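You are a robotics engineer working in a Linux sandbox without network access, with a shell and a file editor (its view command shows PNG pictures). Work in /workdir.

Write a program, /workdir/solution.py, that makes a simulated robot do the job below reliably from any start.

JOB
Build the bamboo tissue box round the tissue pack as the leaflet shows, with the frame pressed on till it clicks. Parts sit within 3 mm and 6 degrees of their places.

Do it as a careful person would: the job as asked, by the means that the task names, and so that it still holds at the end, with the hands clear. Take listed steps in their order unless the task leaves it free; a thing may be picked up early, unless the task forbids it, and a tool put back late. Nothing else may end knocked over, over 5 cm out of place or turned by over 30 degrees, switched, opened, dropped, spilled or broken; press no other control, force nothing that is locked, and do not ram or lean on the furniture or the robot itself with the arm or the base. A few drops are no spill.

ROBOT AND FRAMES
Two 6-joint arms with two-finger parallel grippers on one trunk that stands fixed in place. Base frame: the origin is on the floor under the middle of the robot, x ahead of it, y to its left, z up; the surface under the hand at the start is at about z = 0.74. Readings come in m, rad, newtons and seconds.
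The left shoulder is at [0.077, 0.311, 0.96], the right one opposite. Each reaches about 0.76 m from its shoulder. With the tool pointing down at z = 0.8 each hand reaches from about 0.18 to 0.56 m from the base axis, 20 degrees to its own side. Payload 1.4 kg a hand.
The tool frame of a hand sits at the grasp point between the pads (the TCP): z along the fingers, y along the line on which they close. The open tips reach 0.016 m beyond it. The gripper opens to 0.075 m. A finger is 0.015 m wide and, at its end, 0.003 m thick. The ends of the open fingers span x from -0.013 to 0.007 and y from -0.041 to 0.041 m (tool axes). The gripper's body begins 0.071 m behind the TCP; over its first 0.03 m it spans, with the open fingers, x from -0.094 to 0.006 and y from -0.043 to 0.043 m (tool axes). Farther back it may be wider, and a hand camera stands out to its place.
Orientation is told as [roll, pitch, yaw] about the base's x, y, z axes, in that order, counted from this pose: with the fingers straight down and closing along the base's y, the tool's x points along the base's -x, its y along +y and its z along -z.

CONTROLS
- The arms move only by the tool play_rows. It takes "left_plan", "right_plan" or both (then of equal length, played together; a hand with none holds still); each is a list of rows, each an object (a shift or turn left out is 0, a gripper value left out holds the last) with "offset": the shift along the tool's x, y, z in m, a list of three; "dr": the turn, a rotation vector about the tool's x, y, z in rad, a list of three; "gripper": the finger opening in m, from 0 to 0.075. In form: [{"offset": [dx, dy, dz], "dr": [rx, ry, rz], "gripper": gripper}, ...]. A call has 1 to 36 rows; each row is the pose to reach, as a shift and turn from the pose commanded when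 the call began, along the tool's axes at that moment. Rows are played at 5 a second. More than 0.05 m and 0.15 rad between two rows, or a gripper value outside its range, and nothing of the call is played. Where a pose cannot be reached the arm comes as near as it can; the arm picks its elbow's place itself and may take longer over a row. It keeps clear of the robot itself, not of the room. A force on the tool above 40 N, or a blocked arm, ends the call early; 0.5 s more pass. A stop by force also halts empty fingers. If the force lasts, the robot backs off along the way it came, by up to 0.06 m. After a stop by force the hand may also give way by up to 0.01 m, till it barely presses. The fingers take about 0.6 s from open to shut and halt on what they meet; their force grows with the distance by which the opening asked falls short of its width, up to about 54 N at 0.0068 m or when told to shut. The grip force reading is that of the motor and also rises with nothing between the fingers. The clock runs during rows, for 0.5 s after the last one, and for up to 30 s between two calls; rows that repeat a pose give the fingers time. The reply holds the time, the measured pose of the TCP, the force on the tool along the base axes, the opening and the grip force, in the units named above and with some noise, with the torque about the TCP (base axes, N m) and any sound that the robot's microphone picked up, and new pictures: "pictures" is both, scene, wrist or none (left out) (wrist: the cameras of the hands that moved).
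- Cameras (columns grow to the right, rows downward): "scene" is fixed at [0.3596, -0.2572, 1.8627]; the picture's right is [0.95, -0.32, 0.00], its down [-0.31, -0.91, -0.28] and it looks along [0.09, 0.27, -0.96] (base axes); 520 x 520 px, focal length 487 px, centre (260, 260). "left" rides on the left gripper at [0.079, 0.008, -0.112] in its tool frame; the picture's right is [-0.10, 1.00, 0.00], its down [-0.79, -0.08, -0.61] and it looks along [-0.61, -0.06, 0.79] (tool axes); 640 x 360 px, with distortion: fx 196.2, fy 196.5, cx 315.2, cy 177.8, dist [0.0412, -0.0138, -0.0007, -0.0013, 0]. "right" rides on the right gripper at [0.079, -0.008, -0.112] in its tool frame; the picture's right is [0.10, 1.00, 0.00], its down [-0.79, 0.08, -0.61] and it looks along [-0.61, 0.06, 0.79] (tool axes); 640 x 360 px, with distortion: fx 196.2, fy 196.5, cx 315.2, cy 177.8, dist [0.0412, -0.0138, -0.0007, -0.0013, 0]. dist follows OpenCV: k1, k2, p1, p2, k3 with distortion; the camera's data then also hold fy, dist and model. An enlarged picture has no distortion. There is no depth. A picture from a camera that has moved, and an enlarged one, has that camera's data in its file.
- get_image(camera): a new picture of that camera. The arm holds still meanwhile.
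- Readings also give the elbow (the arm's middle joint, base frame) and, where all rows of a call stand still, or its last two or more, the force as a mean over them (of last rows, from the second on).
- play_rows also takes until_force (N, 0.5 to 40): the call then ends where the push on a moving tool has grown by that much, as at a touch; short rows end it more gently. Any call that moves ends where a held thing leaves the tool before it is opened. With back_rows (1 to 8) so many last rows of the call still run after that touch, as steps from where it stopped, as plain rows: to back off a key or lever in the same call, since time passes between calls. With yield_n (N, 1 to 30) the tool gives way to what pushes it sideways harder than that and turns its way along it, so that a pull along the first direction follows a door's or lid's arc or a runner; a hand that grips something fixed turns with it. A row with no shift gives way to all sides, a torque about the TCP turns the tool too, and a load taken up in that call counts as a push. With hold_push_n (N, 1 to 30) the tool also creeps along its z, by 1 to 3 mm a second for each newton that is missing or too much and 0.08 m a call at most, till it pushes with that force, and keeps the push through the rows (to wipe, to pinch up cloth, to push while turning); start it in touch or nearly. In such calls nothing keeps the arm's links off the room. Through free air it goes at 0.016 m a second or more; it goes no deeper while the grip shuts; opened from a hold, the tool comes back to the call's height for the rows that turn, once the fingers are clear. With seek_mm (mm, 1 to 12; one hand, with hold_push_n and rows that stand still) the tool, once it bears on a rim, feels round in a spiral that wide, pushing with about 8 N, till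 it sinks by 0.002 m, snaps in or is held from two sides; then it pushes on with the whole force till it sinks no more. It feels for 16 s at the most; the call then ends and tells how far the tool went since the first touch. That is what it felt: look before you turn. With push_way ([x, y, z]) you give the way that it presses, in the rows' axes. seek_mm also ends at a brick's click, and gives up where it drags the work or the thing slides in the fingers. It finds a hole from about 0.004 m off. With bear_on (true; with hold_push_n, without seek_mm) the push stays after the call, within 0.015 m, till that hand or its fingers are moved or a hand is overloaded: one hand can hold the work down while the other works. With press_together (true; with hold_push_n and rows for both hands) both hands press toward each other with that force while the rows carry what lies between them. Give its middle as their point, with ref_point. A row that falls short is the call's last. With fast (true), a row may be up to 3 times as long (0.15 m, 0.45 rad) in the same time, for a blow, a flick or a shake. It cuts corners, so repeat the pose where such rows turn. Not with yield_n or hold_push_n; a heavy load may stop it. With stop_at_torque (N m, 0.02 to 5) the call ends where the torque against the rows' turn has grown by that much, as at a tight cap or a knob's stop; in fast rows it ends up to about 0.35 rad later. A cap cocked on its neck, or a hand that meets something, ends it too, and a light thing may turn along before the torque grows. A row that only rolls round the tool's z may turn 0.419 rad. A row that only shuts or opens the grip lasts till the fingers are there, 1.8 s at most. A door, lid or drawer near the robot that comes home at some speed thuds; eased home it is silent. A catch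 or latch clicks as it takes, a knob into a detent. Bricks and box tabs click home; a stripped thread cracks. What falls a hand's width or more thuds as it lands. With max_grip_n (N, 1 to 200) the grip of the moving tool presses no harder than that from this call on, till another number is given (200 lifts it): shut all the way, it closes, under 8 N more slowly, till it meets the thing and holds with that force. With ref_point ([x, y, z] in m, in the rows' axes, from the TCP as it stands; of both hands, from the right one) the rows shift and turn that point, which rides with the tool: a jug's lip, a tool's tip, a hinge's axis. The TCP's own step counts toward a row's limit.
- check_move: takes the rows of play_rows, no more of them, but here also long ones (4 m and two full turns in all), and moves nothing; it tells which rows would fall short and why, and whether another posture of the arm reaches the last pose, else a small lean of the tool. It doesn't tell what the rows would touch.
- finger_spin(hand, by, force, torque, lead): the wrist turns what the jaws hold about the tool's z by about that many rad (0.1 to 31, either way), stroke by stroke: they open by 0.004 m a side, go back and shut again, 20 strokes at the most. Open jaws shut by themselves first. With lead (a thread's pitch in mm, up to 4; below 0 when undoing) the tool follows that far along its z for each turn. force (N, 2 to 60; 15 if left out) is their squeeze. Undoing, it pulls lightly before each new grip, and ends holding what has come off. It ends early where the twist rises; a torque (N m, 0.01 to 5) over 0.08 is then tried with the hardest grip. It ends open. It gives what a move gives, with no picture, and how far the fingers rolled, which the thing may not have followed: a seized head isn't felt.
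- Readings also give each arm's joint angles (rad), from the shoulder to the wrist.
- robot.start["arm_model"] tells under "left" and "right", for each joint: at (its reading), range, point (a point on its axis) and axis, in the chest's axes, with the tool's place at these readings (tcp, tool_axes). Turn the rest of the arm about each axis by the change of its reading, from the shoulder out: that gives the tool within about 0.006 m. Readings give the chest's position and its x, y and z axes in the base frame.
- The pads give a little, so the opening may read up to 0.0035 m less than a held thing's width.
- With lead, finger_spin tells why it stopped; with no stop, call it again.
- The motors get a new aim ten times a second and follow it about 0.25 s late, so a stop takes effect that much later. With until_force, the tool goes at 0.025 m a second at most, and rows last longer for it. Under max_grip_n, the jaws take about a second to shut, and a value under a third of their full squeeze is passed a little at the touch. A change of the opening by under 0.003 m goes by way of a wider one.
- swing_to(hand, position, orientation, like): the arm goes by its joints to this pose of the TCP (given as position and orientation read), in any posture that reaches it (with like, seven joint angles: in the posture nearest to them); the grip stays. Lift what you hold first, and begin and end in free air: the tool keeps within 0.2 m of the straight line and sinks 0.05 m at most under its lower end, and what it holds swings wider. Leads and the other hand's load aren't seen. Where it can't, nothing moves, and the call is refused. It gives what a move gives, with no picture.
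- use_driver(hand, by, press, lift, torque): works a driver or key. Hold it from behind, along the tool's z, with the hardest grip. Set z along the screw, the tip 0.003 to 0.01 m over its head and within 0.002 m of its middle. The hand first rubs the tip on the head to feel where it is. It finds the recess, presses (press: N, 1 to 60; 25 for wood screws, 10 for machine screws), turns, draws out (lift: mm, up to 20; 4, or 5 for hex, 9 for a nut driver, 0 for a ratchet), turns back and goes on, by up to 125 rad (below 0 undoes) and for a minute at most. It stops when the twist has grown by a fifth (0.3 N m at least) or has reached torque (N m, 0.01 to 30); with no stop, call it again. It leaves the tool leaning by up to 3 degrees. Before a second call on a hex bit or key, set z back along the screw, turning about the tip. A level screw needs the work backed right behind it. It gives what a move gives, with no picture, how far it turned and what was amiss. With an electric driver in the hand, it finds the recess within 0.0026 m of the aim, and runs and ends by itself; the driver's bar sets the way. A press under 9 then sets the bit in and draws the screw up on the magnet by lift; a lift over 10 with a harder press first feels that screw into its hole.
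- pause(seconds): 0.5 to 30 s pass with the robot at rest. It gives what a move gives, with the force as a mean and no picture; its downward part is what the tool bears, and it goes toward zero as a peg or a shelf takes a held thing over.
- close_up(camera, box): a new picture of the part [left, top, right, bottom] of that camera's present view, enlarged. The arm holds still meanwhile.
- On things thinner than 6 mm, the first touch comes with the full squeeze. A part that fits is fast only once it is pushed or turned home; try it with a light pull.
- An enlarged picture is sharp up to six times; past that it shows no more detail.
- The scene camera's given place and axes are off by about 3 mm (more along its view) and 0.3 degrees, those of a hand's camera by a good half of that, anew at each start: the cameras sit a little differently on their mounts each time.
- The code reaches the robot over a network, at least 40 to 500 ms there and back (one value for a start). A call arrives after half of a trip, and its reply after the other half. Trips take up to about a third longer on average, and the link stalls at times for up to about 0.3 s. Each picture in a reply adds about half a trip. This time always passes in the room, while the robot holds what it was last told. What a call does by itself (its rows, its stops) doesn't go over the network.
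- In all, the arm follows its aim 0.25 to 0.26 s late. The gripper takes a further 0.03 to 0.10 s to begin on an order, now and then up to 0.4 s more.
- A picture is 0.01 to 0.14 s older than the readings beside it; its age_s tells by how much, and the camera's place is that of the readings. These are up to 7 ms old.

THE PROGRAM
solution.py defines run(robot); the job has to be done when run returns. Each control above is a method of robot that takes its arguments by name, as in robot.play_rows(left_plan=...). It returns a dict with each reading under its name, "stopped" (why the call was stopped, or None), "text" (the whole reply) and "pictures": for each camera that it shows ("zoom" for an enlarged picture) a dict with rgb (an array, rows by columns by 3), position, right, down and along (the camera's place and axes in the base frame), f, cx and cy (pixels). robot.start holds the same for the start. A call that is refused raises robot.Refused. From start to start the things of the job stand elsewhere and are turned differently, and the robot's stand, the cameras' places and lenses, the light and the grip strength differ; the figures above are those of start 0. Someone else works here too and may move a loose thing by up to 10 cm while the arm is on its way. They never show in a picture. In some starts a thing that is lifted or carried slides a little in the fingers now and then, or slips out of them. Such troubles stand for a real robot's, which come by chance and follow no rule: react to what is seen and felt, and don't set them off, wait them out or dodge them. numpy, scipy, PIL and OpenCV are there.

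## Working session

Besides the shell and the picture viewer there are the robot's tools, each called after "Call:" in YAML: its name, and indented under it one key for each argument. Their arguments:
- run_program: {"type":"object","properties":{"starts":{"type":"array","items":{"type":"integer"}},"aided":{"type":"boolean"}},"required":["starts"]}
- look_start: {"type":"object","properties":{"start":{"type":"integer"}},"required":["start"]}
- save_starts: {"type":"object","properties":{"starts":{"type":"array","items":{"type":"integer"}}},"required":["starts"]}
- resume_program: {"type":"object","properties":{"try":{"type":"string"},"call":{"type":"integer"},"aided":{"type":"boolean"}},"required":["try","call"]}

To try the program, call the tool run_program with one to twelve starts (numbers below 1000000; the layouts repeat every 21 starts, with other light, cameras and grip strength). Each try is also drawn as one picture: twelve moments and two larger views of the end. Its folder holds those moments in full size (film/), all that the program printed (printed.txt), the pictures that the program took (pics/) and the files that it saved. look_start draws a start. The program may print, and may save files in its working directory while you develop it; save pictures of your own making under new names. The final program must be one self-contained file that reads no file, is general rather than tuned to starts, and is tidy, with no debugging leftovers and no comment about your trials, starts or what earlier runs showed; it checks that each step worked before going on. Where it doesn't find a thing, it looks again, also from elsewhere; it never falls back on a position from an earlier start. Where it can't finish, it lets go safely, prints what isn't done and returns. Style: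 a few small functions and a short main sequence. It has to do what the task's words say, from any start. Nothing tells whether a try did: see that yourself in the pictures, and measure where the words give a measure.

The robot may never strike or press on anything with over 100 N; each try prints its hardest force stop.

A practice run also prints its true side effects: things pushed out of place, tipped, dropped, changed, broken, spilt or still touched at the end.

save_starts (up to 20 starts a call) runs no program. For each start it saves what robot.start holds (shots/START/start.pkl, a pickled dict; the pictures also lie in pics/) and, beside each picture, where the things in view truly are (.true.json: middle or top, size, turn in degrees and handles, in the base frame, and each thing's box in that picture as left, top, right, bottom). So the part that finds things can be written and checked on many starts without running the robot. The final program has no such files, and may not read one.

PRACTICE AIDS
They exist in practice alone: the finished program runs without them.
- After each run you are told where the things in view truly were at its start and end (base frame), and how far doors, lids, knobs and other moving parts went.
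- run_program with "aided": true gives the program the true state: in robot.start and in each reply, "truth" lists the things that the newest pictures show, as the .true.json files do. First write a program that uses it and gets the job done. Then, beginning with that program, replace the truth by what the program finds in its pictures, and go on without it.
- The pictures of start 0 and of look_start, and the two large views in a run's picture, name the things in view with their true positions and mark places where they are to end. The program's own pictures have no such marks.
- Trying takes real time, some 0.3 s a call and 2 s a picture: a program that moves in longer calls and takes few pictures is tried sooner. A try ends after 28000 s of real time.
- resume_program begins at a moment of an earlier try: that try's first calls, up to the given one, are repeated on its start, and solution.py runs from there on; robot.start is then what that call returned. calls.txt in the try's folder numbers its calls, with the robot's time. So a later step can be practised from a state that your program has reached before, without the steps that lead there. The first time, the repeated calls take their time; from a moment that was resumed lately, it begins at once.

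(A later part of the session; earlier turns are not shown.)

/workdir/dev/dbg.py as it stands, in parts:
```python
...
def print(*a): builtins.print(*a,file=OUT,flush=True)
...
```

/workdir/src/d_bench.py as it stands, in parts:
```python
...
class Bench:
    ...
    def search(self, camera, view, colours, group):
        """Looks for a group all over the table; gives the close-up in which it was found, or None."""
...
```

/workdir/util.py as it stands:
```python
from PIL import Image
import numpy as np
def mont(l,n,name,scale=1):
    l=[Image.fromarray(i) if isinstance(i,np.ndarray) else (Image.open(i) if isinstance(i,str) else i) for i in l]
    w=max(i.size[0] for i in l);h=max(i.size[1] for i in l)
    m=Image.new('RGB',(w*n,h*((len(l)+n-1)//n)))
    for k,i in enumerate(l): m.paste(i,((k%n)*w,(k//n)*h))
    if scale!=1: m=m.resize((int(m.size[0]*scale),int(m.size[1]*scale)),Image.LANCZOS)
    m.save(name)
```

```bash
cd /workdir; cat > dev/inhand.py <<'E'
import re,sys,glob,numpy as np
for f in sorted(glob.glob(f'runs/{sys.argv[1]}_start*/out.txt')):
    s='';last=None
    for l in open(f):
        if l.startswith('PLAN'): s+=' | '+l.split()[1][:5]
        if l.startswith('SHIFTED'): s+=' S'
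        if 'slipped' in l: s+=' SLIP'
        m=re.search(r'inhand true \[(.*?)\] est \[(.*?)\] tilt (\d+)',l)
        if m:
            t,e=(np.array(x.split(),float) for x in m.groups()[:2]); v=f' {t[2]-e[2]:.0f}'+(f't{m[3]}' if int(m[3])>2 else '')
            s+=v
    print(f.split('/')[1][4:],re.sub(r'( \| \w+)+( \| )',r'\2',s).replace('-0','0'))
E
python3 dev/inhand.py 019 | cut -c1-520; c(){ sed -e 's/  */ /g' -e 's/"stopped in row \([0-9]*\) ([a-z ]*): the force on the tool changed[^"]*"/STOP\1/' | cut -c1-${1:-200}; };  grep -B5 -A14 "SHIFTED lid" runs/019_start55/out.txt | c 230
```

```text
start21  | board -2 0 | pack -2 -6 | pack 0 SLIP | pack 0 S -1 -2 | post 0 1 0 | post 0 2 2 | post 0 -1 -1 | post -1 1 0 | plate -1 0 -1 | short 0 -1 0 | short 0 1 0 | long -1 -1 0 0 -1 0 | long -1 -1 -1 | frame -1 0 0 | lid -4 -4 -3
start43  | board 0 5 | board 2 1 | pack 2 2 | pack 0 -2 -2 | post 0 0 0 | post 0 0 0 | post 0 0 0 | post -1 0 1 | plate 4 6 | plate 1 0 0 | short 0 1 1 | short 0 1 1 | long 0 0 1 | long 0 2 2 | frame 0 0 0 | lid 5 2 | lid 1 -1 -1
start45  | board 1 1 | pack 1 -2 -2 | post 0 0 0 | post -1 0 0 | post 0 -1 0 | post 0 0 1 | plate 1 3 2 | short 0 0 0 | short 1 -1 -1 | long 2 2 2 | long 3t4 4 4 | frame S | frame 1 1 2 | lid 0 -4 -4
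start47  | board 1 3 | pack 2 0 | pack -1 -2 -2 | post 0 0 0 | post 0 0 -1 | post -1 -1 0 | post 0 0 2 | plate 1 0 0 | short 0 0 0 | short -4 -4 -4 | short 0 1 0 | long 0t3 1 1 | long -4 -4 -4 | long -1 1 0 | frame 0 1 0 | lid -1 -2 | lid 2 0 0
start48  | board 2 1 | pack 7 4 | pack 0 -1 -2 | post 0 1 1 | post 0 0 -1 | post 0 -1 0 | post S -3 0 1 | plate 3 3 2 | short 0 0 0 | short 0 0 0 | long S 1 2 3 3 | long S 3 5 5 5 4 5 5 5 4 4 5 5 4 4 | frame 1 0 0 | lid 5 4 5
start49  | board 1 0 | pack 0 1 0 | post -1 1 0 | post 0 1 1 | post 0 2 2 2 | post 1 0 0 | post 0 1 1 | plate 2 1 0 | short -1 1 0 | short 0 0 1 | long 0 0 0 | long 0 0 0 0 | long 0 1 1 | frame 2 -3 | frame 2 0 -2 | lid
start50  2 1 | board 3 5 | board 2 3 | pack -2 0 -1 | post 0 0 0 | post -1 -1 0 | post 0 0 -1 | post -1 1 -1 | plate 1 -1 0 | short 1 0 0 | short 0 2 2 | long -1 1 1 | long -1 0 0 | frame 1 1 1 | lid 3 0 1
start51  | board S | board 0 0 | pack 0 0 0 | post 0 0 0 | post -1 -1 0 | post 1 0 0 | post 0 0 0 | plate 0 1 2 | short 0 0 0 | short 0 0 -1 | long 0 1 1 | long -2 -1 -2 | long 0 0 0 | frame 0 1 0 | lid 0 0 0
start53  | board 1 2 | pack 0 -2 -2 | post -1 0 0 | post 0 0 1 | post 0 0 0 | post 0 1 0 | plate 1 4 4 | short -1 0 0 | short -1 1 0 | long 3 2 3 | long -1 -1 -2 -1 | long -2 -1 -2 | frame -2 -2 -2 | lid 0 -1 -2
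start54  | board 1 0 | pack 0 -4 -4 | post 0 0 0 | post 0 0 0 | post 1 0 1 | post -1 -1 1 | plate 1 1 1 | short 0 0 0 | short 0 0 0 | long 0 0 1 | long 0 2 2 | frame 1 1 0 | lid 0 -2 | lid 0 0 0
start55  | board 1 1 | pack 1 -2 -2 | post -1 S -2 -3 | post 0 2 2 | post -3 -2 -3 | post -6 -6 -6 | post 0 S 0 1 | plate -3 0 -1 | short 0 1 1 | short 0 0 0 | long 0 0 0 | long 0 1 1 | frame -3 2 2 | lid S | lid 2 SLIP | lid 2 7 | lid 1 0 1
start58  | board -1 2 | pack 1 -2 -1 | post -1 0 0 | post 0 -1 -1 | post 0 0 0 | post 0 1 1 | plate -4 3 2 | short 0 0 0 | short 0 2 1 | long -1 -2 -1 | long -3 -2 -2 | long 0 -1 -1 | frame 0 1 0 | lid -3 2 | lid 0 -1 -1
 #415 t960.4 play_ r n32 [0.0023, -0.5581, 0.9734] F [-0.6, -0.3, 0.0] gap 0.036 0.0 
 #416 t967.7 play_ l n30 [0.6811, 0.393, 0.897] F [-5.1, -0.3, -1.1] gap 0.0498 0.1 
 look094 l tool [ 0.2 -0.8 -1.8 -0.2 0.2 -0. ] | lid 0.96/52 [-0.2 0.5 0. -0. 0. 0.1]
 #419 t972.8 play_ l n9 [0.6799, 0.3939, 0.7929] F [-1.9, -0.6, 0.9] gap 0.0498 0.1 
 wide lid 0.01 0.34 24.2 [-24.2 49.9 22.4 -9.1 -0.2 -8.9]
SHIFTED lid
 look095 l tool [-0.1 -0.9 -1.2 -0. 0.1 -0. ] | lid 0.34/115 [ 3.1 58.8 0. 0. 0. 12.7]
TROUBLE the lid is not where it was
 #422 t983.3 play_ l n33 [0.0041, 0.5769, 0.9771] F [-1.5, 1.1, 0.5] gap 0.0498 0.0 
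TRUTH board[295 8 751]y450t0 post[284 -71 792]y-1360t0 post[375 19 793]y-450t1 post[306 88 793]y450t1 post[215 -2 792]y1340t0 short[249 -37 793]y1350t0 short[340 53 793]y1350t0 long[330 -26 793]y450t0 long[261 43 793]y450t0 pack[2
still lid 0.04 [-0.6 -1. 0. 0. 0. 0.2]
still stand 0.9 [ 1.1 0.3 0. -0. -0. -0.1]
still rack 0.97 [-0. 0.8 0. -0. -0. -0. ]
still board 0.93 [-0.3 0.4 0. 0. 0. 0.2]
search lid [0.88] [0.98]
SURVEY missing []
===== lid
PLAN lid ('left', 1.14, array([-45. , -6.46, 23.03]), 0.8) ('left', 1.14, array([-45. , -6.46, 23.03]), 0.8)
 #425 t995.8 play_ l n29 [0.6502, 0.4773, 0.8977] F [-4.7, -1.8, -0.9] gap 0.0498 0.1 
 look096 l tool [-0.9 -1.3 -0.4 -0.3 0.2 -0.1] | lid 0.96/61 [ 0.6 0.9 0. -0. 0. 0.1]
```

```bash
cd /workdir; c(){ sed -e 's/  */ /g' -e 's/"stopped in row \([0-9]*\) ([a-z ]*): the force on the tool changed[^"]*"/STOP\1/' | cut -c1-${1:-200}; };  awk '/===== post/{p=1}/===== plate/{p=0}p' runs/019_start55/out.txt | grep -E "PLAN|wide post|inhand|down|SEATED|SHIFT|  at " | sed -e 's/tool \[[^]]*\]//' -e 's/| board [^|]*//' -e 's/| stand [^|]*//' | c 170
```

```text
PLAN post ('left', 0.0, array([ 0. , 0. , 63.6]), 0.0) None
 at [ 0.2 -2.1 2.1 0.1 -0.4 -0.2] post 0
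 wide post 0.92 0.92 1.2 [ 0.2 0.2 0.4 -0.2 -0.2 0. ]
 look024 l | post 0.92/56 [ 0.1 0.3 -0.2 -0.1 -0.3 -0. ] || inhand true [12.4 -0.3 28.6] est [ 2. 0.1 29.5] tilt 1
 wide post 0.82 0.94 8.7 [-1.6 0. 5. -0.2 -0.1 -0.1]
SHIFTED post
 look025 l | post 0.94/57 [-1.1 -1.1 -5. -0.2 -0. 0.1] || inhand true [ 3. -9.9 31.9] est [ 0.1 -0.1 34.2] tilt 0
 wide post 0.93 0.92 -0.3 [-0.3 0.1 0.5 -0.1 0.1 -0. ]
 look026 l | post 0.93/58 [-0. -0.2 -0.1 -0.1 -0.1 0. ] || inhand true [ 2.8 -9.3 31.5] est [ 0. -0.1 34.3] tilt 1
 down 3 top 4.3 off [0. 0. 0.] [-2. -0.2 4.3 -0. 0.1 -0.1] [ 0.2 -0.4 0.5]
 down -2 top -0.6 off [0. 0. 0.] [-1.6 -0. -0.6 -0. 0.1 -0.1] [-0.5 0.4 0.5]
SEATED post True [-0.8 0.2 -2.2 -0.2 -0.5 -0.1]
PLAN post ('left', 0.0, array([ 0. , 0. , 63.6]), 0.0) None
 at [-1.4 0.2 1.4 -0.5 -0.2 0.3] post 0
 wide post 0.94 0.94 3.9 [-2. 0.6 0.3 -0.6 0.1 0. ]
 look030 l | post 0.94/57 [ 1. 1.4 0.3 0.5 0.2 -0. ] || inhand true [ 0. 9.9 27.7] est [-2.4 0.3 27.7] tilt 1
 wide post 0.87 0.91 2.0 [-2.6 0.1 3.6 -0.2 0.8 0. ]
 look031 l | post 0.87/54 [ 1.1 -0.8 -0.2 -0.5 -0.7 0. ] || inhand true [ 7.8 1.5 29.7] est [-1.7 0.1 28.2] tilt 1
 wide post 0.88 0.91 0.6 [-2.3 0.1 3.6 -0.2 1. -0. ]
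 look032 l | post 0.88/52 [ 0.9 -0.6 -0.2 -0.3 -0.5 0. ] || inhand true [ 7. 1.5 30.3] est [-1.5 0.1 28.2] tilt 1
 down 3 top 3.3 off [0. 0. 0.] [ 0.5 0.4 3.2 -0.2 -0. -0.1] [0.4 0.3 1.1]
 down -2 top 0.9 off [0. 0. 0.] [ 0.3 0.5 0.8 -0.2 -0. -0.1] [ 2.5 -2. 10.4]
SEATED post True [ 0.2 -0.5 -0.5 -0.4 -0.2 0.4]
PLAN post ('left', 0.05, array([-0. , -0.4 , 64.58]), 0.2) None
 at [-0.1 -1.6 2.9 -0.1 -0. 0.1] post 0
 wide post 0.89 0.89 0.9 [ 0.9 1.1 -0.1 -0.9 -0.1 0.2]
 look036 l | post 0.89/42 [ 0.5 1.2 -0.3 0.5 -0.7 -0. ] || inhand true [17.8 -1.6 26.7] est [ 7.7 0.5 29.7] tilt 2
 wide post 0.86 0.87 1.2 [ 0.7 0.9 0. -0.6 -0.2 0.2]
 look037 l | post 0.86/45 [ 0.2 1. -0.3 0.4 -0.5 -0. ] || inhand true [18. 2.6 27.3] est [ 7.6 0.4 29.8] tilt 0
 wide post 0.74 0.74 0.2 [ 0.6 0.8 0.7 -0.6 0.9 0.2]
 look038 l | post 0.74/44 [ 0. 1.1 -0.1 0.9 -0.1 -0. ] || inhand true [16.7 2.8 26.9] est [ 7.4 0.4 29.6] tilt 1
 down 3 top 2.8 off [0. 0. 0.] [ 0.6 -0.7 2.8 -0.1 0.1 0. ] [ 0.3 -2.1 -0.7]
 down -2 top -0.6 off [0. 0. 0.] [ 0.7 -0.5 -0.6 0. 0.1 0. ] [ 2.6 -1.4 8.6]
SEATED post True [ 0.9 1.3 -0. -0.2 -0.6 0.8]
PLAN post None ('left', 0.3, array([-1.05, 0. , 64.7 ]), 0.55)
 at [-0.8 -0.2 0.6 -0. 0. -0.1] post 0
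 wide post 0.93 0.92 0.8 [ 0.2 0.9 -1.1 -0.6 0.4 0.5]
 look042 l | post 0.93/53 [ 0.5 0.9 0.6 0.9 -0.3 -0.1] || inhand true [23.9 -1.2 18.9] est [13.7 0.4 24.6] tilt 1
 wide post 0.93 0.93 1.1 [ 0.1 0.8 -0.9 -0.5 0.5 0.4]
 look043 l | post 0.93/46 [ 0.5 0.7 0.5 0.8 -0.3 -0.1] || inhand true [23.6 -0.7 18.7] est [13.6 0.3 24.7] tilt 0
 wide post 0.94 0.93 0.2 [ 0.2 0.8 -1. -0.5 0.4 0.4]
 look044 l | post 0.94/45 [ 0.4 0.7 0.5 0.8 -0.3 -0.1] || inhand true [22.7 -1.1 18.7] est [13.6 0.3 24.7] tilt 0
 down 3 top 4.0 off [0. 0. 0.] [ 0. -1. 4. 0. -0.1 -0.1] [1.5 0.9 0.6]
 down -2 top -0.2 off [0. 0. 0.] [ 0.3 -1.5 -0.2 -0.1 -0.1 -0.2] [-2.5 -0.4 3.3]
SEATED post True [-0.1 -0.7 -0.4 0.1 -0.3 0.2]
PLAN post ('left', 0.0, array([ 0. , 0. , 63.6]), 0.0) None
 at [-1.3 -0.1 -0.2 0.2 0.1 0. ] post 0
 wide post 0.9 0.91 1.1 [ 1.1 0.8 -0.5 -0.6 0. 0.1]
 look048 l | post 0.90/33 [ 0.2 1.2 -0.1 0.5 -0.4 -0.1] || inhand true [11.4 -1.7 26.9] est [ 0.5 0.5 27.4] tilt 2
 wide post 0.77 0.9 12.3 [-0.1 0.1 3.3 -0.2 -0.9 -0. ]
SHIFTED post
 look049 l | post 0.90/39 [ 0.1 -0. -3.3 -0.5 -0.7 0. ] || inhand true [11.2 2.6 31. ] est [ 0.3 -0. 30.6] tilt 1
 wide post 0.87 0.87 0.6 [ 0.2 0.1 -0.5 -0.1 -0.1 0. ]
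 look050 l | post 0.87/39 [ 0. 0. 0.1 0. -0. -0. ] || inhand true [11.6 2.9 31.3] est [ 0.3 -0. 30.5] tilt 1
 down 3 top 3.9 off [0. 0. 0.] [-0.2 -2.4 3.9 -0.1 -0.2 0. ] [-1.3 0.8 0.3]
 down -2 top 0.4 off [0. 0. 0.] [-0. -2.8 0.4 -0.1 -0.2 0. ] [ 0.2 -0.5 4.4]
SEATED post True [-0.9 0.2 -0.2 0.4 -0. 0.2]
```

```bash
cd /workdir; c(){ sed -e 's/  */ /g' -e 's/"stopped in row \([0-9]*\) ([a-z ]*): the force on the tool changed[^"]*"/STOP\1/' | cut -c1-${1:-200}; };  grep -B17 -A0 "TROUBLE the post" runs/019_start49/out.txt | c 190; grep -A1 -E "TROUBLE the post" runs/019_start49/out.txt >/dev/null;  grep TRUTH runs/019_start49/out.txt | head -1; echo; grep -B12 "TROUBLE the plate is not" runs/019_start49/out.txt | c 150; echo 58; grep -B12 "TROUBLE the lid is not" runs/019_start58/out.txt | grep -E "look|PULL| at |until_force': 20" | c 150; grep -o "lid\[[^]]*\][^ ]*" runs/019_start58/out.txt; echo 50;  grep -B12 "TROUBLE the board is not" runs/019_start50/out.txt | grep -E "look|PULL| at |until_force': 20" | c 150; grep -o "board\[[^]]*\][^ ]*" runs/019_start50/out.txt; echo 54; grep -B8 "TROUBLE the fing" runs/019_start54/out.txt | c 170
```

```text
 #197 t420.1 play_ l n3 [0.3209, 0.0926, 0.8314] F [1.7, -2.0, 17.7] gap 0.0193 54.1 
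 down 3 top 10.3 off [-0.2 1.7 0.1] [ 0.8 1.4 10.3 -0.1 -0.1 -0.2] [ 1.7 -2. 17.7]
 #198 t421.6 play_ l n4 [0.3216, 0.0925, 0.8353] F [-0.8, -1.2, -1.0] gap 0.0193 54.3 
 #199 t422.5 play_ l n1 [0.3206, 0.0938, 0.8361] F [2.1, -2.3, -0.7] gap 0.0193 53.7 
 #200 t423.5 play_ l n1 [0.3209, 0.0941, 0.8345] F [0.0, -0.8, 0.8] gap 0.0193 53.8 
 tried [-0.3 0.3 0.1] grip [-0.6 0.3 0. -0.3 -0.4 -0. ]
 #201 t424.8 play_ l n3 [0.3208, 0.0948, 0.8254] F [-2.8, 0.7, 0.4] gap 0.0193 53.8 
 down 3 top 4.3 off [-1.1 0.5 -0.2] [-0.8 -0.4 4.2 -0.2 -0.1 0.1] [-2.8 0.7 0.4]
 #202 t425.9 play_ l n2 {'until_force': 15} [0.3206, 0.0946, 0.8224] F [1.1, -1.2, 6.8] gap 0.0193 54.3 
 down -2 top 1.3 off [-1.1 0.5 -0.2] [-0.6 -0.4 1.2 -0.2 -0.1 0.1] [ 1.1 -1.2 6.8]
 #203 t426.9 play_ l n1 [0.3206, 0.0949, 0.8208] F [0.1, -1.3, 1.3] gap 0.0342 0.0 
 #204 t428.4 play_ l n4 [0.3202, 0.0951, 0.8499] F [-0.2, -0.7, -1.4] gap 0.0342 0.0 
 look043 l tool [-0.2 -0.3 -0.2 -0.1 0.1 -0.1] | board 0.85/146 [ 0.1 0.3 0. -0. 0. 0.2] | post 0.85/54 [-0.8 1.8 4.1 0.5 -0. -0.6]
SEATED post True [ 0.6 1.5 4.1 0.3 -0.4 -0.8]
 #207 t432.2 play_ l n3 [0.3201, 0.0959, 0.8797] F [0.3, -0.7, -0.6] gap 0.0342 0.1 
 look044 l tool [ 0.1 -0.3 -0.4 -0.1 0. -0. ] | board 0.86/145 [-0.1 0.3 0. 0. -0. 0.1] | post 0.83/46 [-0.4 1.5 3.2 0.5 0.2 -0.5]
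SEATED post True [ 0.7 1. 3.2 0.5 -0.2 -0.5]
TROUBLE the post does not sit in its place
TRUTH board[307   1 751]y-1350t0 post[296 -79 792]y-1350t0 post[386  11 792]y-450t0 post[317  81 792]y450t0 post[487 173 794]y1050t0 short[ 457 -237  783]y-700t0 short[ 496 -222  783]y-700t0 long[ 536 -208  783]y-700t0 long[ 575 -193  783]y-700t0 pack[307   1 781]y450t0 plate[720 333 745]y-800t0 lid[755  88 747]y-570t0 frame[ 753 -174  746]y880t0

 #276 t588.2 play_ l n5 [0.6318, 0.3327, 0.8904] F [0.2, 0.2, -1.6] gap 0.0001 39.1 
 #277 t594.1 play_ l n26 [0.6345, 0.3297, 0.885] F [2.7, 0.2, 0.9] gap 0.0001 38.6 
 look060 l tool [-10.7 -1.2 -5.6 -0.6 0.1 -0.5] | plate 0.98/136 [ 5.3 1.4 0. -0. -0. -0.1]
 #280 t598.8 play_ l n9 [0.6571, 0.3329, 0.786] F [-2.9, 0.7, -0.6] gap 0.0001 39.2 
 look061 l tool [-0.7 -0.2 3.1 0.2 -0.7 -0. ] | plate 0.98/167 [ 0.4 -0.2 0. -0. -0. -0.1]
 #283 t602.0 play_ l n3 [0.6513, 0.3332, 0.7748] F [3.4, -0.2, 0.5] gap 0.0001 38.8 
 #284 t604.1 play_ l n7 {'until_force': 12} [0.6545, 0.3325, 0.7483] F [7.6, -0.3, -0.6] gap 0.0001 38.9 
 at [-2.2 -1.3 -3. 0.1 0.7 -0.1] plate 0
 #285 t606.7 play_ l n22 {'until_force': 20} [0.7001, 0.3364, 0.8056] F [-6.9, -1.0, 1.1] gap 0.0001 38.6 [STOP9]
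 #286 t611.8 play_ l n22 {'until_force': 20} [0.6072, 0.3368, 0.7728] F [2.3, -0.2, -1.2] gap 0.0001 39.1 
 #287 t613.9 play_ l n7 [0.631, 0.3395, 0.835] F [3.6, -0.8, -1.5] gap 0.0001 38.8 
 look062 l tool [ 5.8 0.7 3.8 0. -0. 0.9] | plate 0.00/0 [ 0. 0. 0. -0. 0. 0.]
TROUBLE the plate is not where it was
58
PULL left [-81.41 47. 0. ] 0.92
 look088 l tool [-3.2 1.1 -2.1 0.1 0.8 -0. ] | lid 0.96/131 [ 1.9 -0.6 0. 0. -0. -0.1]
 look089 l tool [0.1 0.4 0.9 0. 0.1 0. ] | lid 0.97/90 [ 0. -0.4 0. -0. -0. -0. ]
 at [ 0.9 -0.5 1.3 -0. -0.3 -0.1] lid 0
 #395 t808.5 play_ l n24 {'until_force': 20} [0.6719, 0.1117, 0.7762] F [2.8, -1.5, -1.9] gap 0.0 43.5 
 look090 l tool [-0.5 0.6 -0.2 0. 0. 0. ] | lid 0.39/66 [ 29.5 -41.9 0. -0. 0. 0.7]
PULL left [-81.41 47. 0. ] 0.92
 look091 l tool [-0.9 0.3 -0.8 -0. 0.3 0. ] | lid 0.96/134 [ 0.6 -0.2 -0. -0. -0. -0.1]
 look092 l tool [ 0.9 -0.4 1.2 0.1 -0.1 -0. ] | lid 0.97/89 [-0.6 0.3 0. 0. 0. 0.1]
 at [ 0.7 -1.3 1.7 0. -0.2 -0. ] lid 0
 #412 t862.2 play_ l n24 {'until_force': 20} [0.6702, 0.1134, 0.7767] F [4.0, -2.0, -3.7] gap 0.0 43.9 
 look093 l tool [-0.5 0.6 -0.3 -0. 0. 0. ] | lid 0.39/65 [ 30. -42. 0. 0. -0. 0.7]
 look100 l tool [ 2.4 -1.3 0.2 0. -0.6 0.4] | lid 0.94/141 [-1. 0.9 -0.2 -0.1 -0.2 -0.3] || inhand true [ 4.2 -48.2 17.9] est [ 7.7 -46.4 16.4] tilt 2
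 look101 l tool [ 0.4 1.1 0.6 -0.1 -0.2 0.2] | lid 0.90/176 [-0.3 -0.6 0. 0. -0. -0.5]
 look102 l tool [ 0.3 0.5 0.2 0. 0.2 -0.1] | lid 0.94/161 [ 1. -1.3 0. 0. 0. -0. ]
 look103 l tool [ 0.8 1.9 -0. -0.1 -0. -0. ] | lid 0.11/160 [-1.8 -3.6 0. 0. 0. -0.9]
lid[759  52 747]y970t0
lid[757  53 747]y970t0
lid[532 102 747]y-310t0
50
PULL left [-88. 0. 0.] 1.1
 look022 l tool [ 0. -2.6 -0.2 -0.3 0.6 -0.1] | board 0.97/106 [ 0.1 0.6 0. -0. 0. 0.3]
 look023 l tool [ 0. 0.5 -0.4 -0.1 0.2 0. ] | board 0.93/104 [-0.1 -0.3 0. -0. -0. -0.1]
 at [ 0. 0.6 0.3 -0.2 0.2 -0. ] board 0
 #104 t288.5 play_ l n22 {'until_force': 20} [0.6715, 0.1159, 0.7694] F [2.8, 0.2, -2.2] gap 0.0001 42.3 
 look024 l tool [-0.7 0.5 0.5 0.1 -0.3 -0. ] | board 0.30/143 [ 27.6 -21.3 0. 0. -0. 0.2]
board[719 113 751]y220t0
54
 #219 t452.3 play_ l n1 [0.5017, 0.461, 0.7697] F [2.1, 1.0, -1.5] gap 0.0662 0.0 
 #220 t453.6 play_ l n3 {'until_force': 12} [0.5013, 0.4604, 0.7666] F [-0.7, 1.6, 9.2] gap 0.0662 0.1 
 at [-0.1 -1.9 6.5 -0.9 0.1 0.1] plate 0.002
 #221 t455.2 play_ l n4 [0.5013, 0.4615, 0.7711] F [-0.5, 0.4, -0.9] gap 0.0665 0.0 
 #222 t456.3 play_ l n2 [0.5059, 0.4615, 0.7709] F [-5.8, -1.7, 1.7] gap 0.0665 0.2 
 #223 t457.7 play_ l n3 {'until_force': 12} [0.5056, 0.4614, 0.7663] F [0.3, 1.8, 9.9] gap 0.0664 0.1 
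 at [ 0.1 -0.2 6.1 -0.5 -0.2 0.1] plate -0.002
 #224 t459.2 play_ l n4 [0.5055, 0.4602, 0.7701] F [0.0, -0.1, -1.5] gap 0.0661 0.1 
TROUBLE the fingers met something above the plate
```

```bash
cd /workdir; ls runs/019_start49 | grep -v "^look\|^scene" ; sed -n 283,288p runs/019_start49/calls.txt | cut -c1-400; grep -o "plate\[[^]]*\][^ ]*" runs/019_start54/out.txt runs/019_start49/out.txt;  c(){ sed -e 's/  */ /g' | cut -c1-${1:-200}; }; grep -A14 "^PULL left" runs/019_start58/out.txt | grep -E "until_force': (12|20)|  at " | c 120; export OMP_NUM_THREADS=1; python3 - <<'E'
from util import *
mont([f'runs/019_start49/look0{k}.jpg' for k in (43,44,61,62)],2,'/tmp/a.png',0.7)
E
```

```text
calls.txt
film
film.png
out.txt
pics
printed.txt
solution.py
283 602.0 s play_rows
284 604.1 s play_rows
285 606.7 s play_rows
286 611.8 s play_rows
287 613.9 s play_rows
288 615.1 s pause
runs/019_start54/out.txt:plate[555 430 745]y780t0
runs/019_start49/out.txt:plate[720 333 745]y-800t0
runs/019_start49/out.txt:plate[638 332 745]y-850t0
runs/019_start49/out.txt:plate[308   2 811]y450t0
runs/019_start49/out.txt:plate[308   2 811]y450t0
runs/019_start49/out.txt:plate[308   2 811]y450t0
 #394 t803.0 play_ l n7 {'until_force': 12} [0.7547, 0.0638, 0.781] F [-5.4, 3.3, 1.6] gap 0.0 44.3 
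 at [ 0.9 -0.5 1.3 -0. -0.3 -0.1] lid 0
 #395 t808.5 play_ l n24 {'until_force': 20} [0.6719, 0.1117, 0.7762] F [2.8, -1.5, -1.9] gap 0.0 43.5 
 #411 t856.6 play_ l n7 {'until_force': 12} [0.7521, 0.0645, 0.781] F [-5.0, 2.9, 1.0] gap 0.0 44.0 
 at [ 0.7 -1.3 1.7 0. -0.2 -0. ] lid 0
 #412 t862.2 play_ l n24 {'until_force': 20} [0.6702, 0.1134, 0.7767] F [4.0, -2.0, -3.7] gap 0.0 43.9 
 #428 t910.6 play_ l n6 {'until_force': 12} [0.7481, 0.0674, 0.781] F [3.4, -1.8, 0.0] gap 0.0 43.6 
 at [-0.3 0.3 1.1 0.3 0.1 -0.2] lid 0
 #429 t916.2 play_ l n24 {'until_force': 20} [0.67, 0.113, 0.7837] F [2.0, -0.9, -0.6] gap 0.0 44.2 
```

View /tmp/a.png

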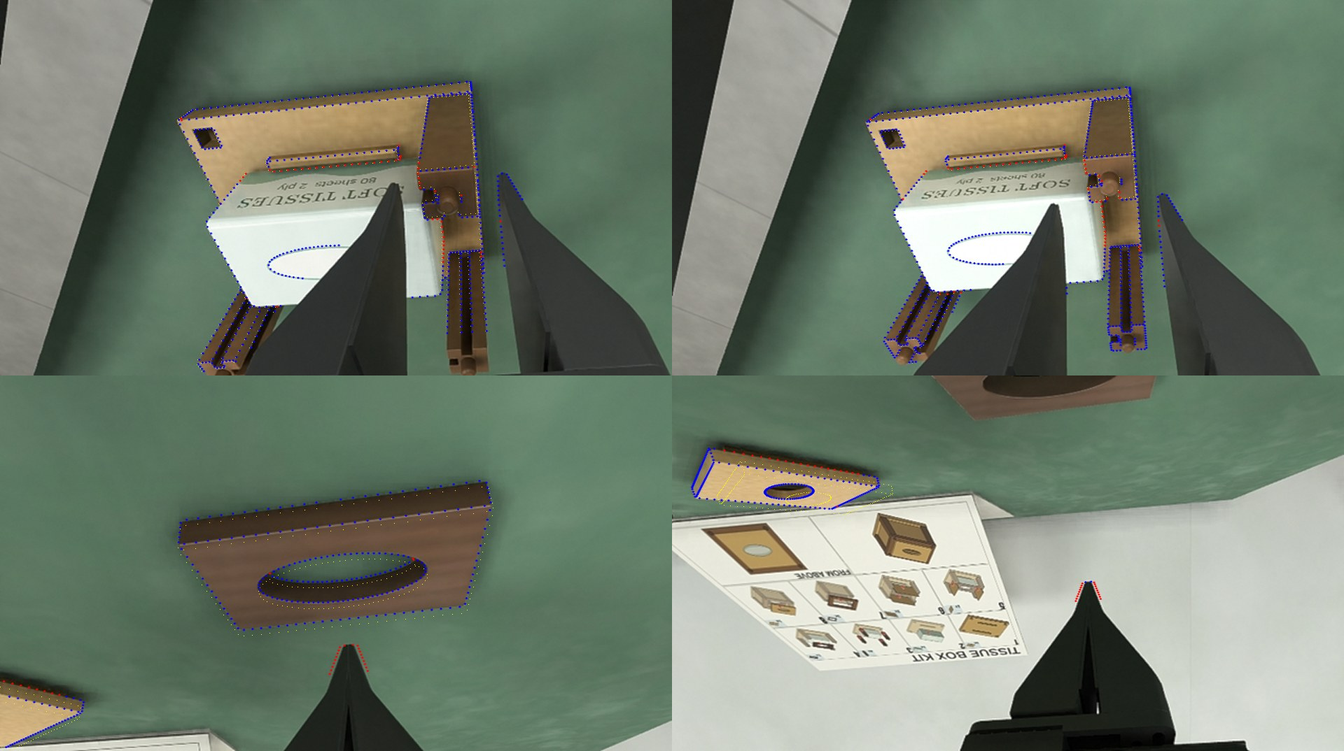

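```bash
cd /workdir && wc -l src/*.py dev/dbg.py && cat src/a_kin.py src/b_shapes.py
```

```text
  118 src/a_kin.py
  205 src/b_shapes.py
  236 src/c_vision.py
  228 src/d_bench.py
  325 src/e_arm.py
  211 src/f_plan.py
  238 src/g_steps.py
  202 src/h_build.py
   20 src/z_run.py
   48 dev/dbg.py
 1831 total
import functools
import itertools
import math
from collections import namedtuple

import cv2
import numpy as np
from numpy.linalg import inv, norm
from scipy.spatial import ConvexHull
from scipy.spatial.transform import Rotation

# ---------------------------------------------------------------- poses

X, Y, Z = np.eye(3)
DOWN = np.diag([-1.0, 1.0, -1.0])


def rot(vector):
    return cv2.Rodrigues(np.asarray(vector, float))[0]


def rotvec(matrix):
    return Rotation.from_matrix(matrix[:3, :3]).as_rotvec()


def pose(position=(0, 0, 0), matrix=np.eye(3)):
    out = np.eye(4)
    out[:3, :3], out[:3, 3] = matrix, position
    return out


def flat(x, y, z, yaw=0.0):
    return pose((x, y, z), rot(Z * yaw))


def turned(t, quarters):
    return t @ flat(0, 0, 0, quarters * math.pi / 2)


def apply(t, points):
    return np.asarray(points, float) @ t[:3, :3].T + t[:3, 3]


def shifted(t, vector):
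    return pose(t[:3, 3] + vector, t[:3, :3])


def gap_between(t, other):
    """The shift and the turn, along the base's axes, that take the other pose to this one."""
    return np.r_[t[:3, 3] - other[:3, 3], rotvec(t[:3, :3] @ other[:3, :3].T)]


def nudged(t, twist):
    return pose(t[:3, 3] + twist[:3], rot(twist[3:]) @ t[:3, :3])


def between(start, end, pace, turn=0.12):
    """Evenly spaced poses after the start, up to the end."""
    twist = gap_between(end, start)
    count = max(1, math.ceil(norm(twist[:3]) / pace), math.ceil(norm(twist[3:]) / turn))
    return [nudged(start, twist * (k + 1) / count) for k in range(count)]


def yaw_of(t):
    return math.atan2(t[1, 0], t[0, 0])


def wrap(angle, period=2 * math.pi):
    return (angle + period / 2) % period - period / 2


# ---------------------------------------------------------------- arm kinematics

SIDE = {"left": 1.0, "right": -1.0}
SHOULDER = {hand: np.array([0.06, 0.3 * side, 0.96]) for hand, side in SIDE.items()}
UPPER, FORE, FORE_BEND = 0.264, math.hypot(0.245, 0.06), math.atan2(0.06, 0.245)
WRIST, HAND, HAND_OFFSET = 0.074, 0.1663, 0.044
Q_LOW = np.array([-2.583, -1.536, 0.035, -1.536, 0.035, -2.059])
Q_HIGH = np.array([3.019, 2.059, 3.054, 1.536, 3.107, 2.059])


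def chain(hand, q):
    """Tool pose, and a point and the axis of each of the six joints."""
    s = SIDE[hand]
    point, frame, points, axes = SHOULDER[hand], np.eye(3), [], []
    steps = ((-s * Z, 0, (0.02, 0, 0)), (Y, 0, (0, 0, UPPER)), (Y, 1, (0.245, 0, 0.06)),
             (Y, 1, (0, 0, -WRIST)), (s * X, 1, (0, 0, 0)), (s * Z, 0, (-HAND_OFFSET, 0, -HAND)))
    for angle, (axis, square, link) in zip(q, steps):
        points.append(point)
        axes.append(frame @ axis)
        frame = frame @ rot(axis * (angle - square * math.pi / 2))
        point = point + frame @ link
    return pose(point, frame @ DOWN), np.array(points), np.array(axes)


def forward(hand, q):
    return chain(hand, q)[0]


def inverse(hand, tool):
    """Joint angles for a tool pose, and by how much the arm is then short of its full stretch."""
    s = SIDE[hand]
    wrist = tool[:3, 3] - HAND_OFFSET * tool[:3, 0] - HAND * tool[:3, 2] - SHOULDER[hand]
    heading = math.atan2(wrist[1], wrist[0])
    c, n = math.cos(heading), math.sin(heading)
    local = np.array([[c, n, 0], [-n, c, 0], [0, 0, 1]]) @ tool[:3, :3]
    pitch = math.atan2(-local[0, 2], -local[2, 2])
    lean = math.asin(min(1.0, max(-1.0, local[1, 2])))
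    roll = yaw_of(rot(-X * lean) @ rot(-Y * pitch) @ local @ DOWN)
    out = math.hypot(wrist[0], wrist[1]) - 0.02 + WRIST * math.sin(pitch)
    up = wrist[2] + WRIST * math.cos(pitch)
    span = math.hypot(out, up)
    cosine = (span ** 2 - UPPER ** 2 - FORE ** 2) / (2 * UPPER * FORE)
    bend = math.acos(min(1.0, max(-1.0, cosine)))
    q2 = math.atan2(out, up) - math.atan2(FORE * math.sin(bend), UPPER + FORE * math.cos(bend))
    q3 = bend + FORE_BEND
    q = np.array([-s * heading, q2, q3, wrap(pitch - q2 - q3 + math.pi), s * lean + math.pi / 2, s * roll])
    return q, UPPER + FORE - span


# ---------------------------------------------------------------- shapes of the kit (drawn in mm)

TABLE = 0.74
GREEN, WOOD, WHITE, GREY, BEYOND = range(5)


def rectangle(length, width, x=0.0, y=0.0):
    return np.array([(1, -1), (1, 1), (-1, 1), (-1, -1)]) * (length / 2, width / 2) + (x, y)


def oval(length, width, x=0.0, y=0.0, sides=24):
    angles = np.arange(sides) * 2 * math.pi / sides
    return np.c_[np.cos(angles) * length / 2 + x, np.sin(angles) * width / 2 + y]


class Shape:
    """Points along the edges of a part, for finding it, and convex solids, for what it hides or hits."""

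    def __init__(self, colour=WOOD):
        self.colour, self.solids, self.corners = colour, [], []
        self.edges = np.zeros((0, 14))

    def edge(self, start, end, face, other, smooth=False):
        start, end = np.array(start) / 1000, np.array(end) / 1000
        length = norm(end - start)
        count = max(1, round(length / (0.002 if length < 0.03 else 0.004)))
        points = start + np.outer((np.arange(count) + 0.5) / count, end - start)
        rest = np.r_[(end - start) / length, face, other, length / count, smooth]
        self.edges = np.vstack([self.edges, np.c_[points, np.tile(rest, (count, 1))]])
        return self

    def prism(self, outline, low, high, hole=False, top=True, foot=True, upright=True):
        after = np.roll(outline, -1, axis=0)
        along = after - outline
        normals = np.c_[along[:, 1], -along[:, 0], np.zeros(len(along))] / norm(along, axis=1)[:, None]
        normals = -normals if hole else normals
        for a, b, normal, before in zip(outline, after, normals, np.roll(normals, 1, axis=0)):
            if top:
                self.edge((*a, high), (*b, high), normal, Z)
            if foot:
                self.edge((*a, low), (*b, low), normal, normal if hole else -Z)
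            if upright and not hole:
                self.edge((*a, low), (*a, high), normal, before, smooth=normal @ before > 0.8)
        return self

    def hull(self, points):
        points = np.array(points) / 1000
        self.solids.append(np.unique(ConvexHull(points).equations.round(6), axis=0))
        self.corners.append(points)
        return self

    def solid(self, outline, low, high):
        return self.hull([(*p, z) for p in outline for z in (low, high)])

    def block(self, outline, low, high, **edges):
        return self.prism(outline, low, high, **edges).solid(outline, low, high)

    def ring(self, outer, inner, low, high):
        """Solids round an opening, both outlines having the same number of corners."""
        for k in range(len(outer)):
            self.solid([outer[k - 1], outer[k], inner[k], inner[k - 1]], low, high)
        return self


CORNERS = np.array([(-64, -49), (64, -49), (64, 49), (-64, 49)])
STAND_PLACES, RACK_PLACES = (-82.5, -27.5, 27.5, 82.5), (-63, -21, 21, 63)


def make_board():
    shape = Shape().block(rectangle(150, 120), 0, 16)
    for x, y in CORNERS:
        shape.prism(rectangle(10.7, 10.7, x, y), 6, 16, hole=True, foot=False)
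    for y in (-33, 33):
        shape.block(rectangle(70, 6, 0, y), 16, 22, foot=False)
    return shape


def make_post():
    """Origin under the shoulder; the grooves face +x and +y."""
    outline = np.array([(-10, -10), (10, -10), (10, -2.7), (5, -2.7), (5, 2.7), (10, 2.7), (10, 10), (2.7, 10),
                        (2.7, 5), (-2.7, 5), (-2.7, 10), (-10, 10)])
    shape = Shape().prism(outline, 0, 75, foot=False, upright=False).block(rectangle(20, 20), 0, 75, top=False)
    for side in (-2.7, 2.7):
        shape.edge((10, side, 0), (10, side, 75), X, X).edge((side, 10, 0), (side, 10, 75), Y, Y)
    shape.block(rectangle(10, 10), -10, 0, top=False)
    return shape.prism(oval(8, 8, sides=12), 75, 81, foot=False, top=False).solid(oval(8, 8, sides=6), 75, 83)


def make_stand():
    shape = Shape().block(rectangle(220, 50), 0, 18)
    for x in STAND_PLACES:
        shape.prism(rectangle(10.6, 10.6, x), 8, 18, hole=True, foot=False)
    return shape


def make_rack():
    shape = Shape().block(rectangle(132, 160), 0, 20)
    for y in RACK_PLACES:
        shape.prism(rectangle(122, 5.6, 0, y), 6, 20, hole=True, foot=False)
    return shape


def make_slotted(length, width, low, high, slot):
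    shape = Shape().prism(rectangle(length, width), low, high).prism(oval(*slot), 0, high, hole=True)
    outer = np.array([(1, 0), (1, 1), (0, 1), (-1, 1), (-1, 0), (-1, -1), (0, -1), (1, -1)]) * (length / 2, width / 2)
    return shape.ring(outer, oval(*slot, sides=8) * 1.05, low, high)


def make_pack():
    """It is rounded and green along its foot, so only its white silhouette and the oval on top are looked for."""
    def rounded(length, width):
        return np.array([corner - np.sign(corner) * cut for k, corner in enumerate(rectangle(length, width))
                         for cut in ((2, 0), (0, 2))[::(-1) ** k]])
    shape, waist, top = Shape(WHITE), rounded(104, 58), rounded(100, 54)
    along = np.roll(waist, -1, axis=0) - waist
    normals = np.c_[along[:, 1], -along[:, 0], np.zeros(8)] / norm(along, axis=1)[:, None]
    for k in range(8):
        (a, b), (c, d), normal = waist[[k - 1, k]], top[[k - 1, k]], normals[k - 1]
        shape.edge((*c, 50), (*d, 50), Z, normal + Z, True).edge((*a, 48), (*b, 48), normal, normal + Z, True)
        shape.edge((*b, 2), (*b, 48), normal, normals[k], True)
        if abs(normal[0]) > 0.9:
            shape.edge((*a, 2), (*b, 2), normal, -Z, True)
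    shape.prism(oval(62.4, 20.9), 50, 50, hole=True, foot=False)
    return shape.hull([(*p, z) for outline, z in ((top, 0), (waist, 2), (waist, 48), (top, 50)) for p in outline])


def make_frame():
    outer, inner = rectangle(150, 120), rectangle(108, 78)
    shape = Shape().prism(outer, 0, 12).prism(inner, 0, 12, hole=True).ring(outer, inner, 0, 12)
    for x, y in CORNERS:
        shape.prism(oval(9.7, 9.7, x, y, 12), 0, 12, hole=True, foot=False)
    return shape


SHAPES = {
    "board": make_board(), "post": make_post(), "stand": make_stand(), "rack": make_rack(), "frame": make_frame(),
    "short": Shape().block(rectangle(87, 4), 0, 74), "long": Shape().block(rectangle(117, 4), 0, 74),
    "pack": make_pack(),
    "plate": make_slotted(100, 56, 0, 10, (64, 28)), "lid": make_slotted(122, 92, 6, 14, (64, 28)),
}


TIP = 0.0156
FINGER = ((14.2, -5, 2.8), (-4, -20.6, 6), (-12, -31, 9), (-36, -62, 21), (-47, -96, 25), (-75, -96, 25))


def make_finger(side):
    """From the finger's sections: how far along the tool, where its back edge lies, and how thick it is."""
    shape = Shape(GREY)
    for pair in zip(FINGER, FINGER[1:]):
        shape.hull([(x, side * y, z) for z, back, thick in pair for x in (6.5, back) for y in (0, thick)])
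    (tip, back, thick), (root, wide, thicker) = FINGER[:2]
    rim = np.array([(wide, 0, root), (back, 0, tip), (6.5, 0, tip), (6.5, thick, tip), (6.5, thicker, root)]) * (1, side, 1)
    for start, end in zip(rim, rim[1:]):
        shape.edge(start, end, X, -Z)
    return shape


FINGERS = {side: make_finger(side) for side in (-1, 1)}
PALM = Shape(GREY).solid(rectangle(104, 88, -44), -88, -56).solid(oval(60, 60, -44, sides=8), -200, -88)


class Body:
    """A part at a pose; its base is the part that it stands in or on. One that has fallen may lie askew."""

    def __init__(self, kind, at, base=None, shape=None):
        self.kind, self.pose, self.base, self.shape = kind, at, base, shape or SHAPES[kind]
        self.fallen = False

    def solids(self):
        return [apply(self.pose, corners) for corners in self.shape.corners]

    def points(self):
        return np.vstack(self.solids())


def gripper(tool, gap):
    fingers = [Body("finger", tool @ pose(Y * side * gap / 2), shape=FINGERS[side]) for side in (-1, 1)]
    return fingers + [Body("palm", tool, shape=PALM)]


def lattice(low, high, spacing):
    """Points on the faces of a box."""
    axes = [np.linspace(a, b, math.ceil((b - a) / spacing) + 1) for a, b in zip(low, high)]
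    points = np.array(list(itertools.product(*axes)))
    return points[((points == low) | (points == high)).any(axis=1)] / 1000


def make_blade():
    heights, backs, thicknesses = np.array(FINGER[::-1]).T
    levels = (TIP * 1000, 8, 2, -4, -10, -16, -23, -30, -36, -42, -47, -58)
    return np.vstack([lattice((np.interp(z, heights, backs), 0, z), (6.5, np.interp(z, heights, thicknesses), z), 8) for z in levels])


BLADE = make_blade()
HOUSING = np.vstack([lattice((-95, -43, -110), (7, 43, -68), 15), lattice((-74, -30, -190), (-14, 30, -125), 15),
                     lattice((-5, -10, -128), (74, 10, -116), 15), lattice((74, -20, -132), (98, 20, -108), 15)])
LINK = 0.04 * np.array([(0, 0, -1)] + [(0.8 * math.cos(a), 0.8 * math.sin(a), -0.6) for a in np.arange(8) * math.pi / 4])


def blades(gap):
    """Points on the two fingers, in the tool's frame."""
    return np.vstack([(BLADE + Y * gap / 2) * (1, side, 1) for side in (-1, 1)])
```

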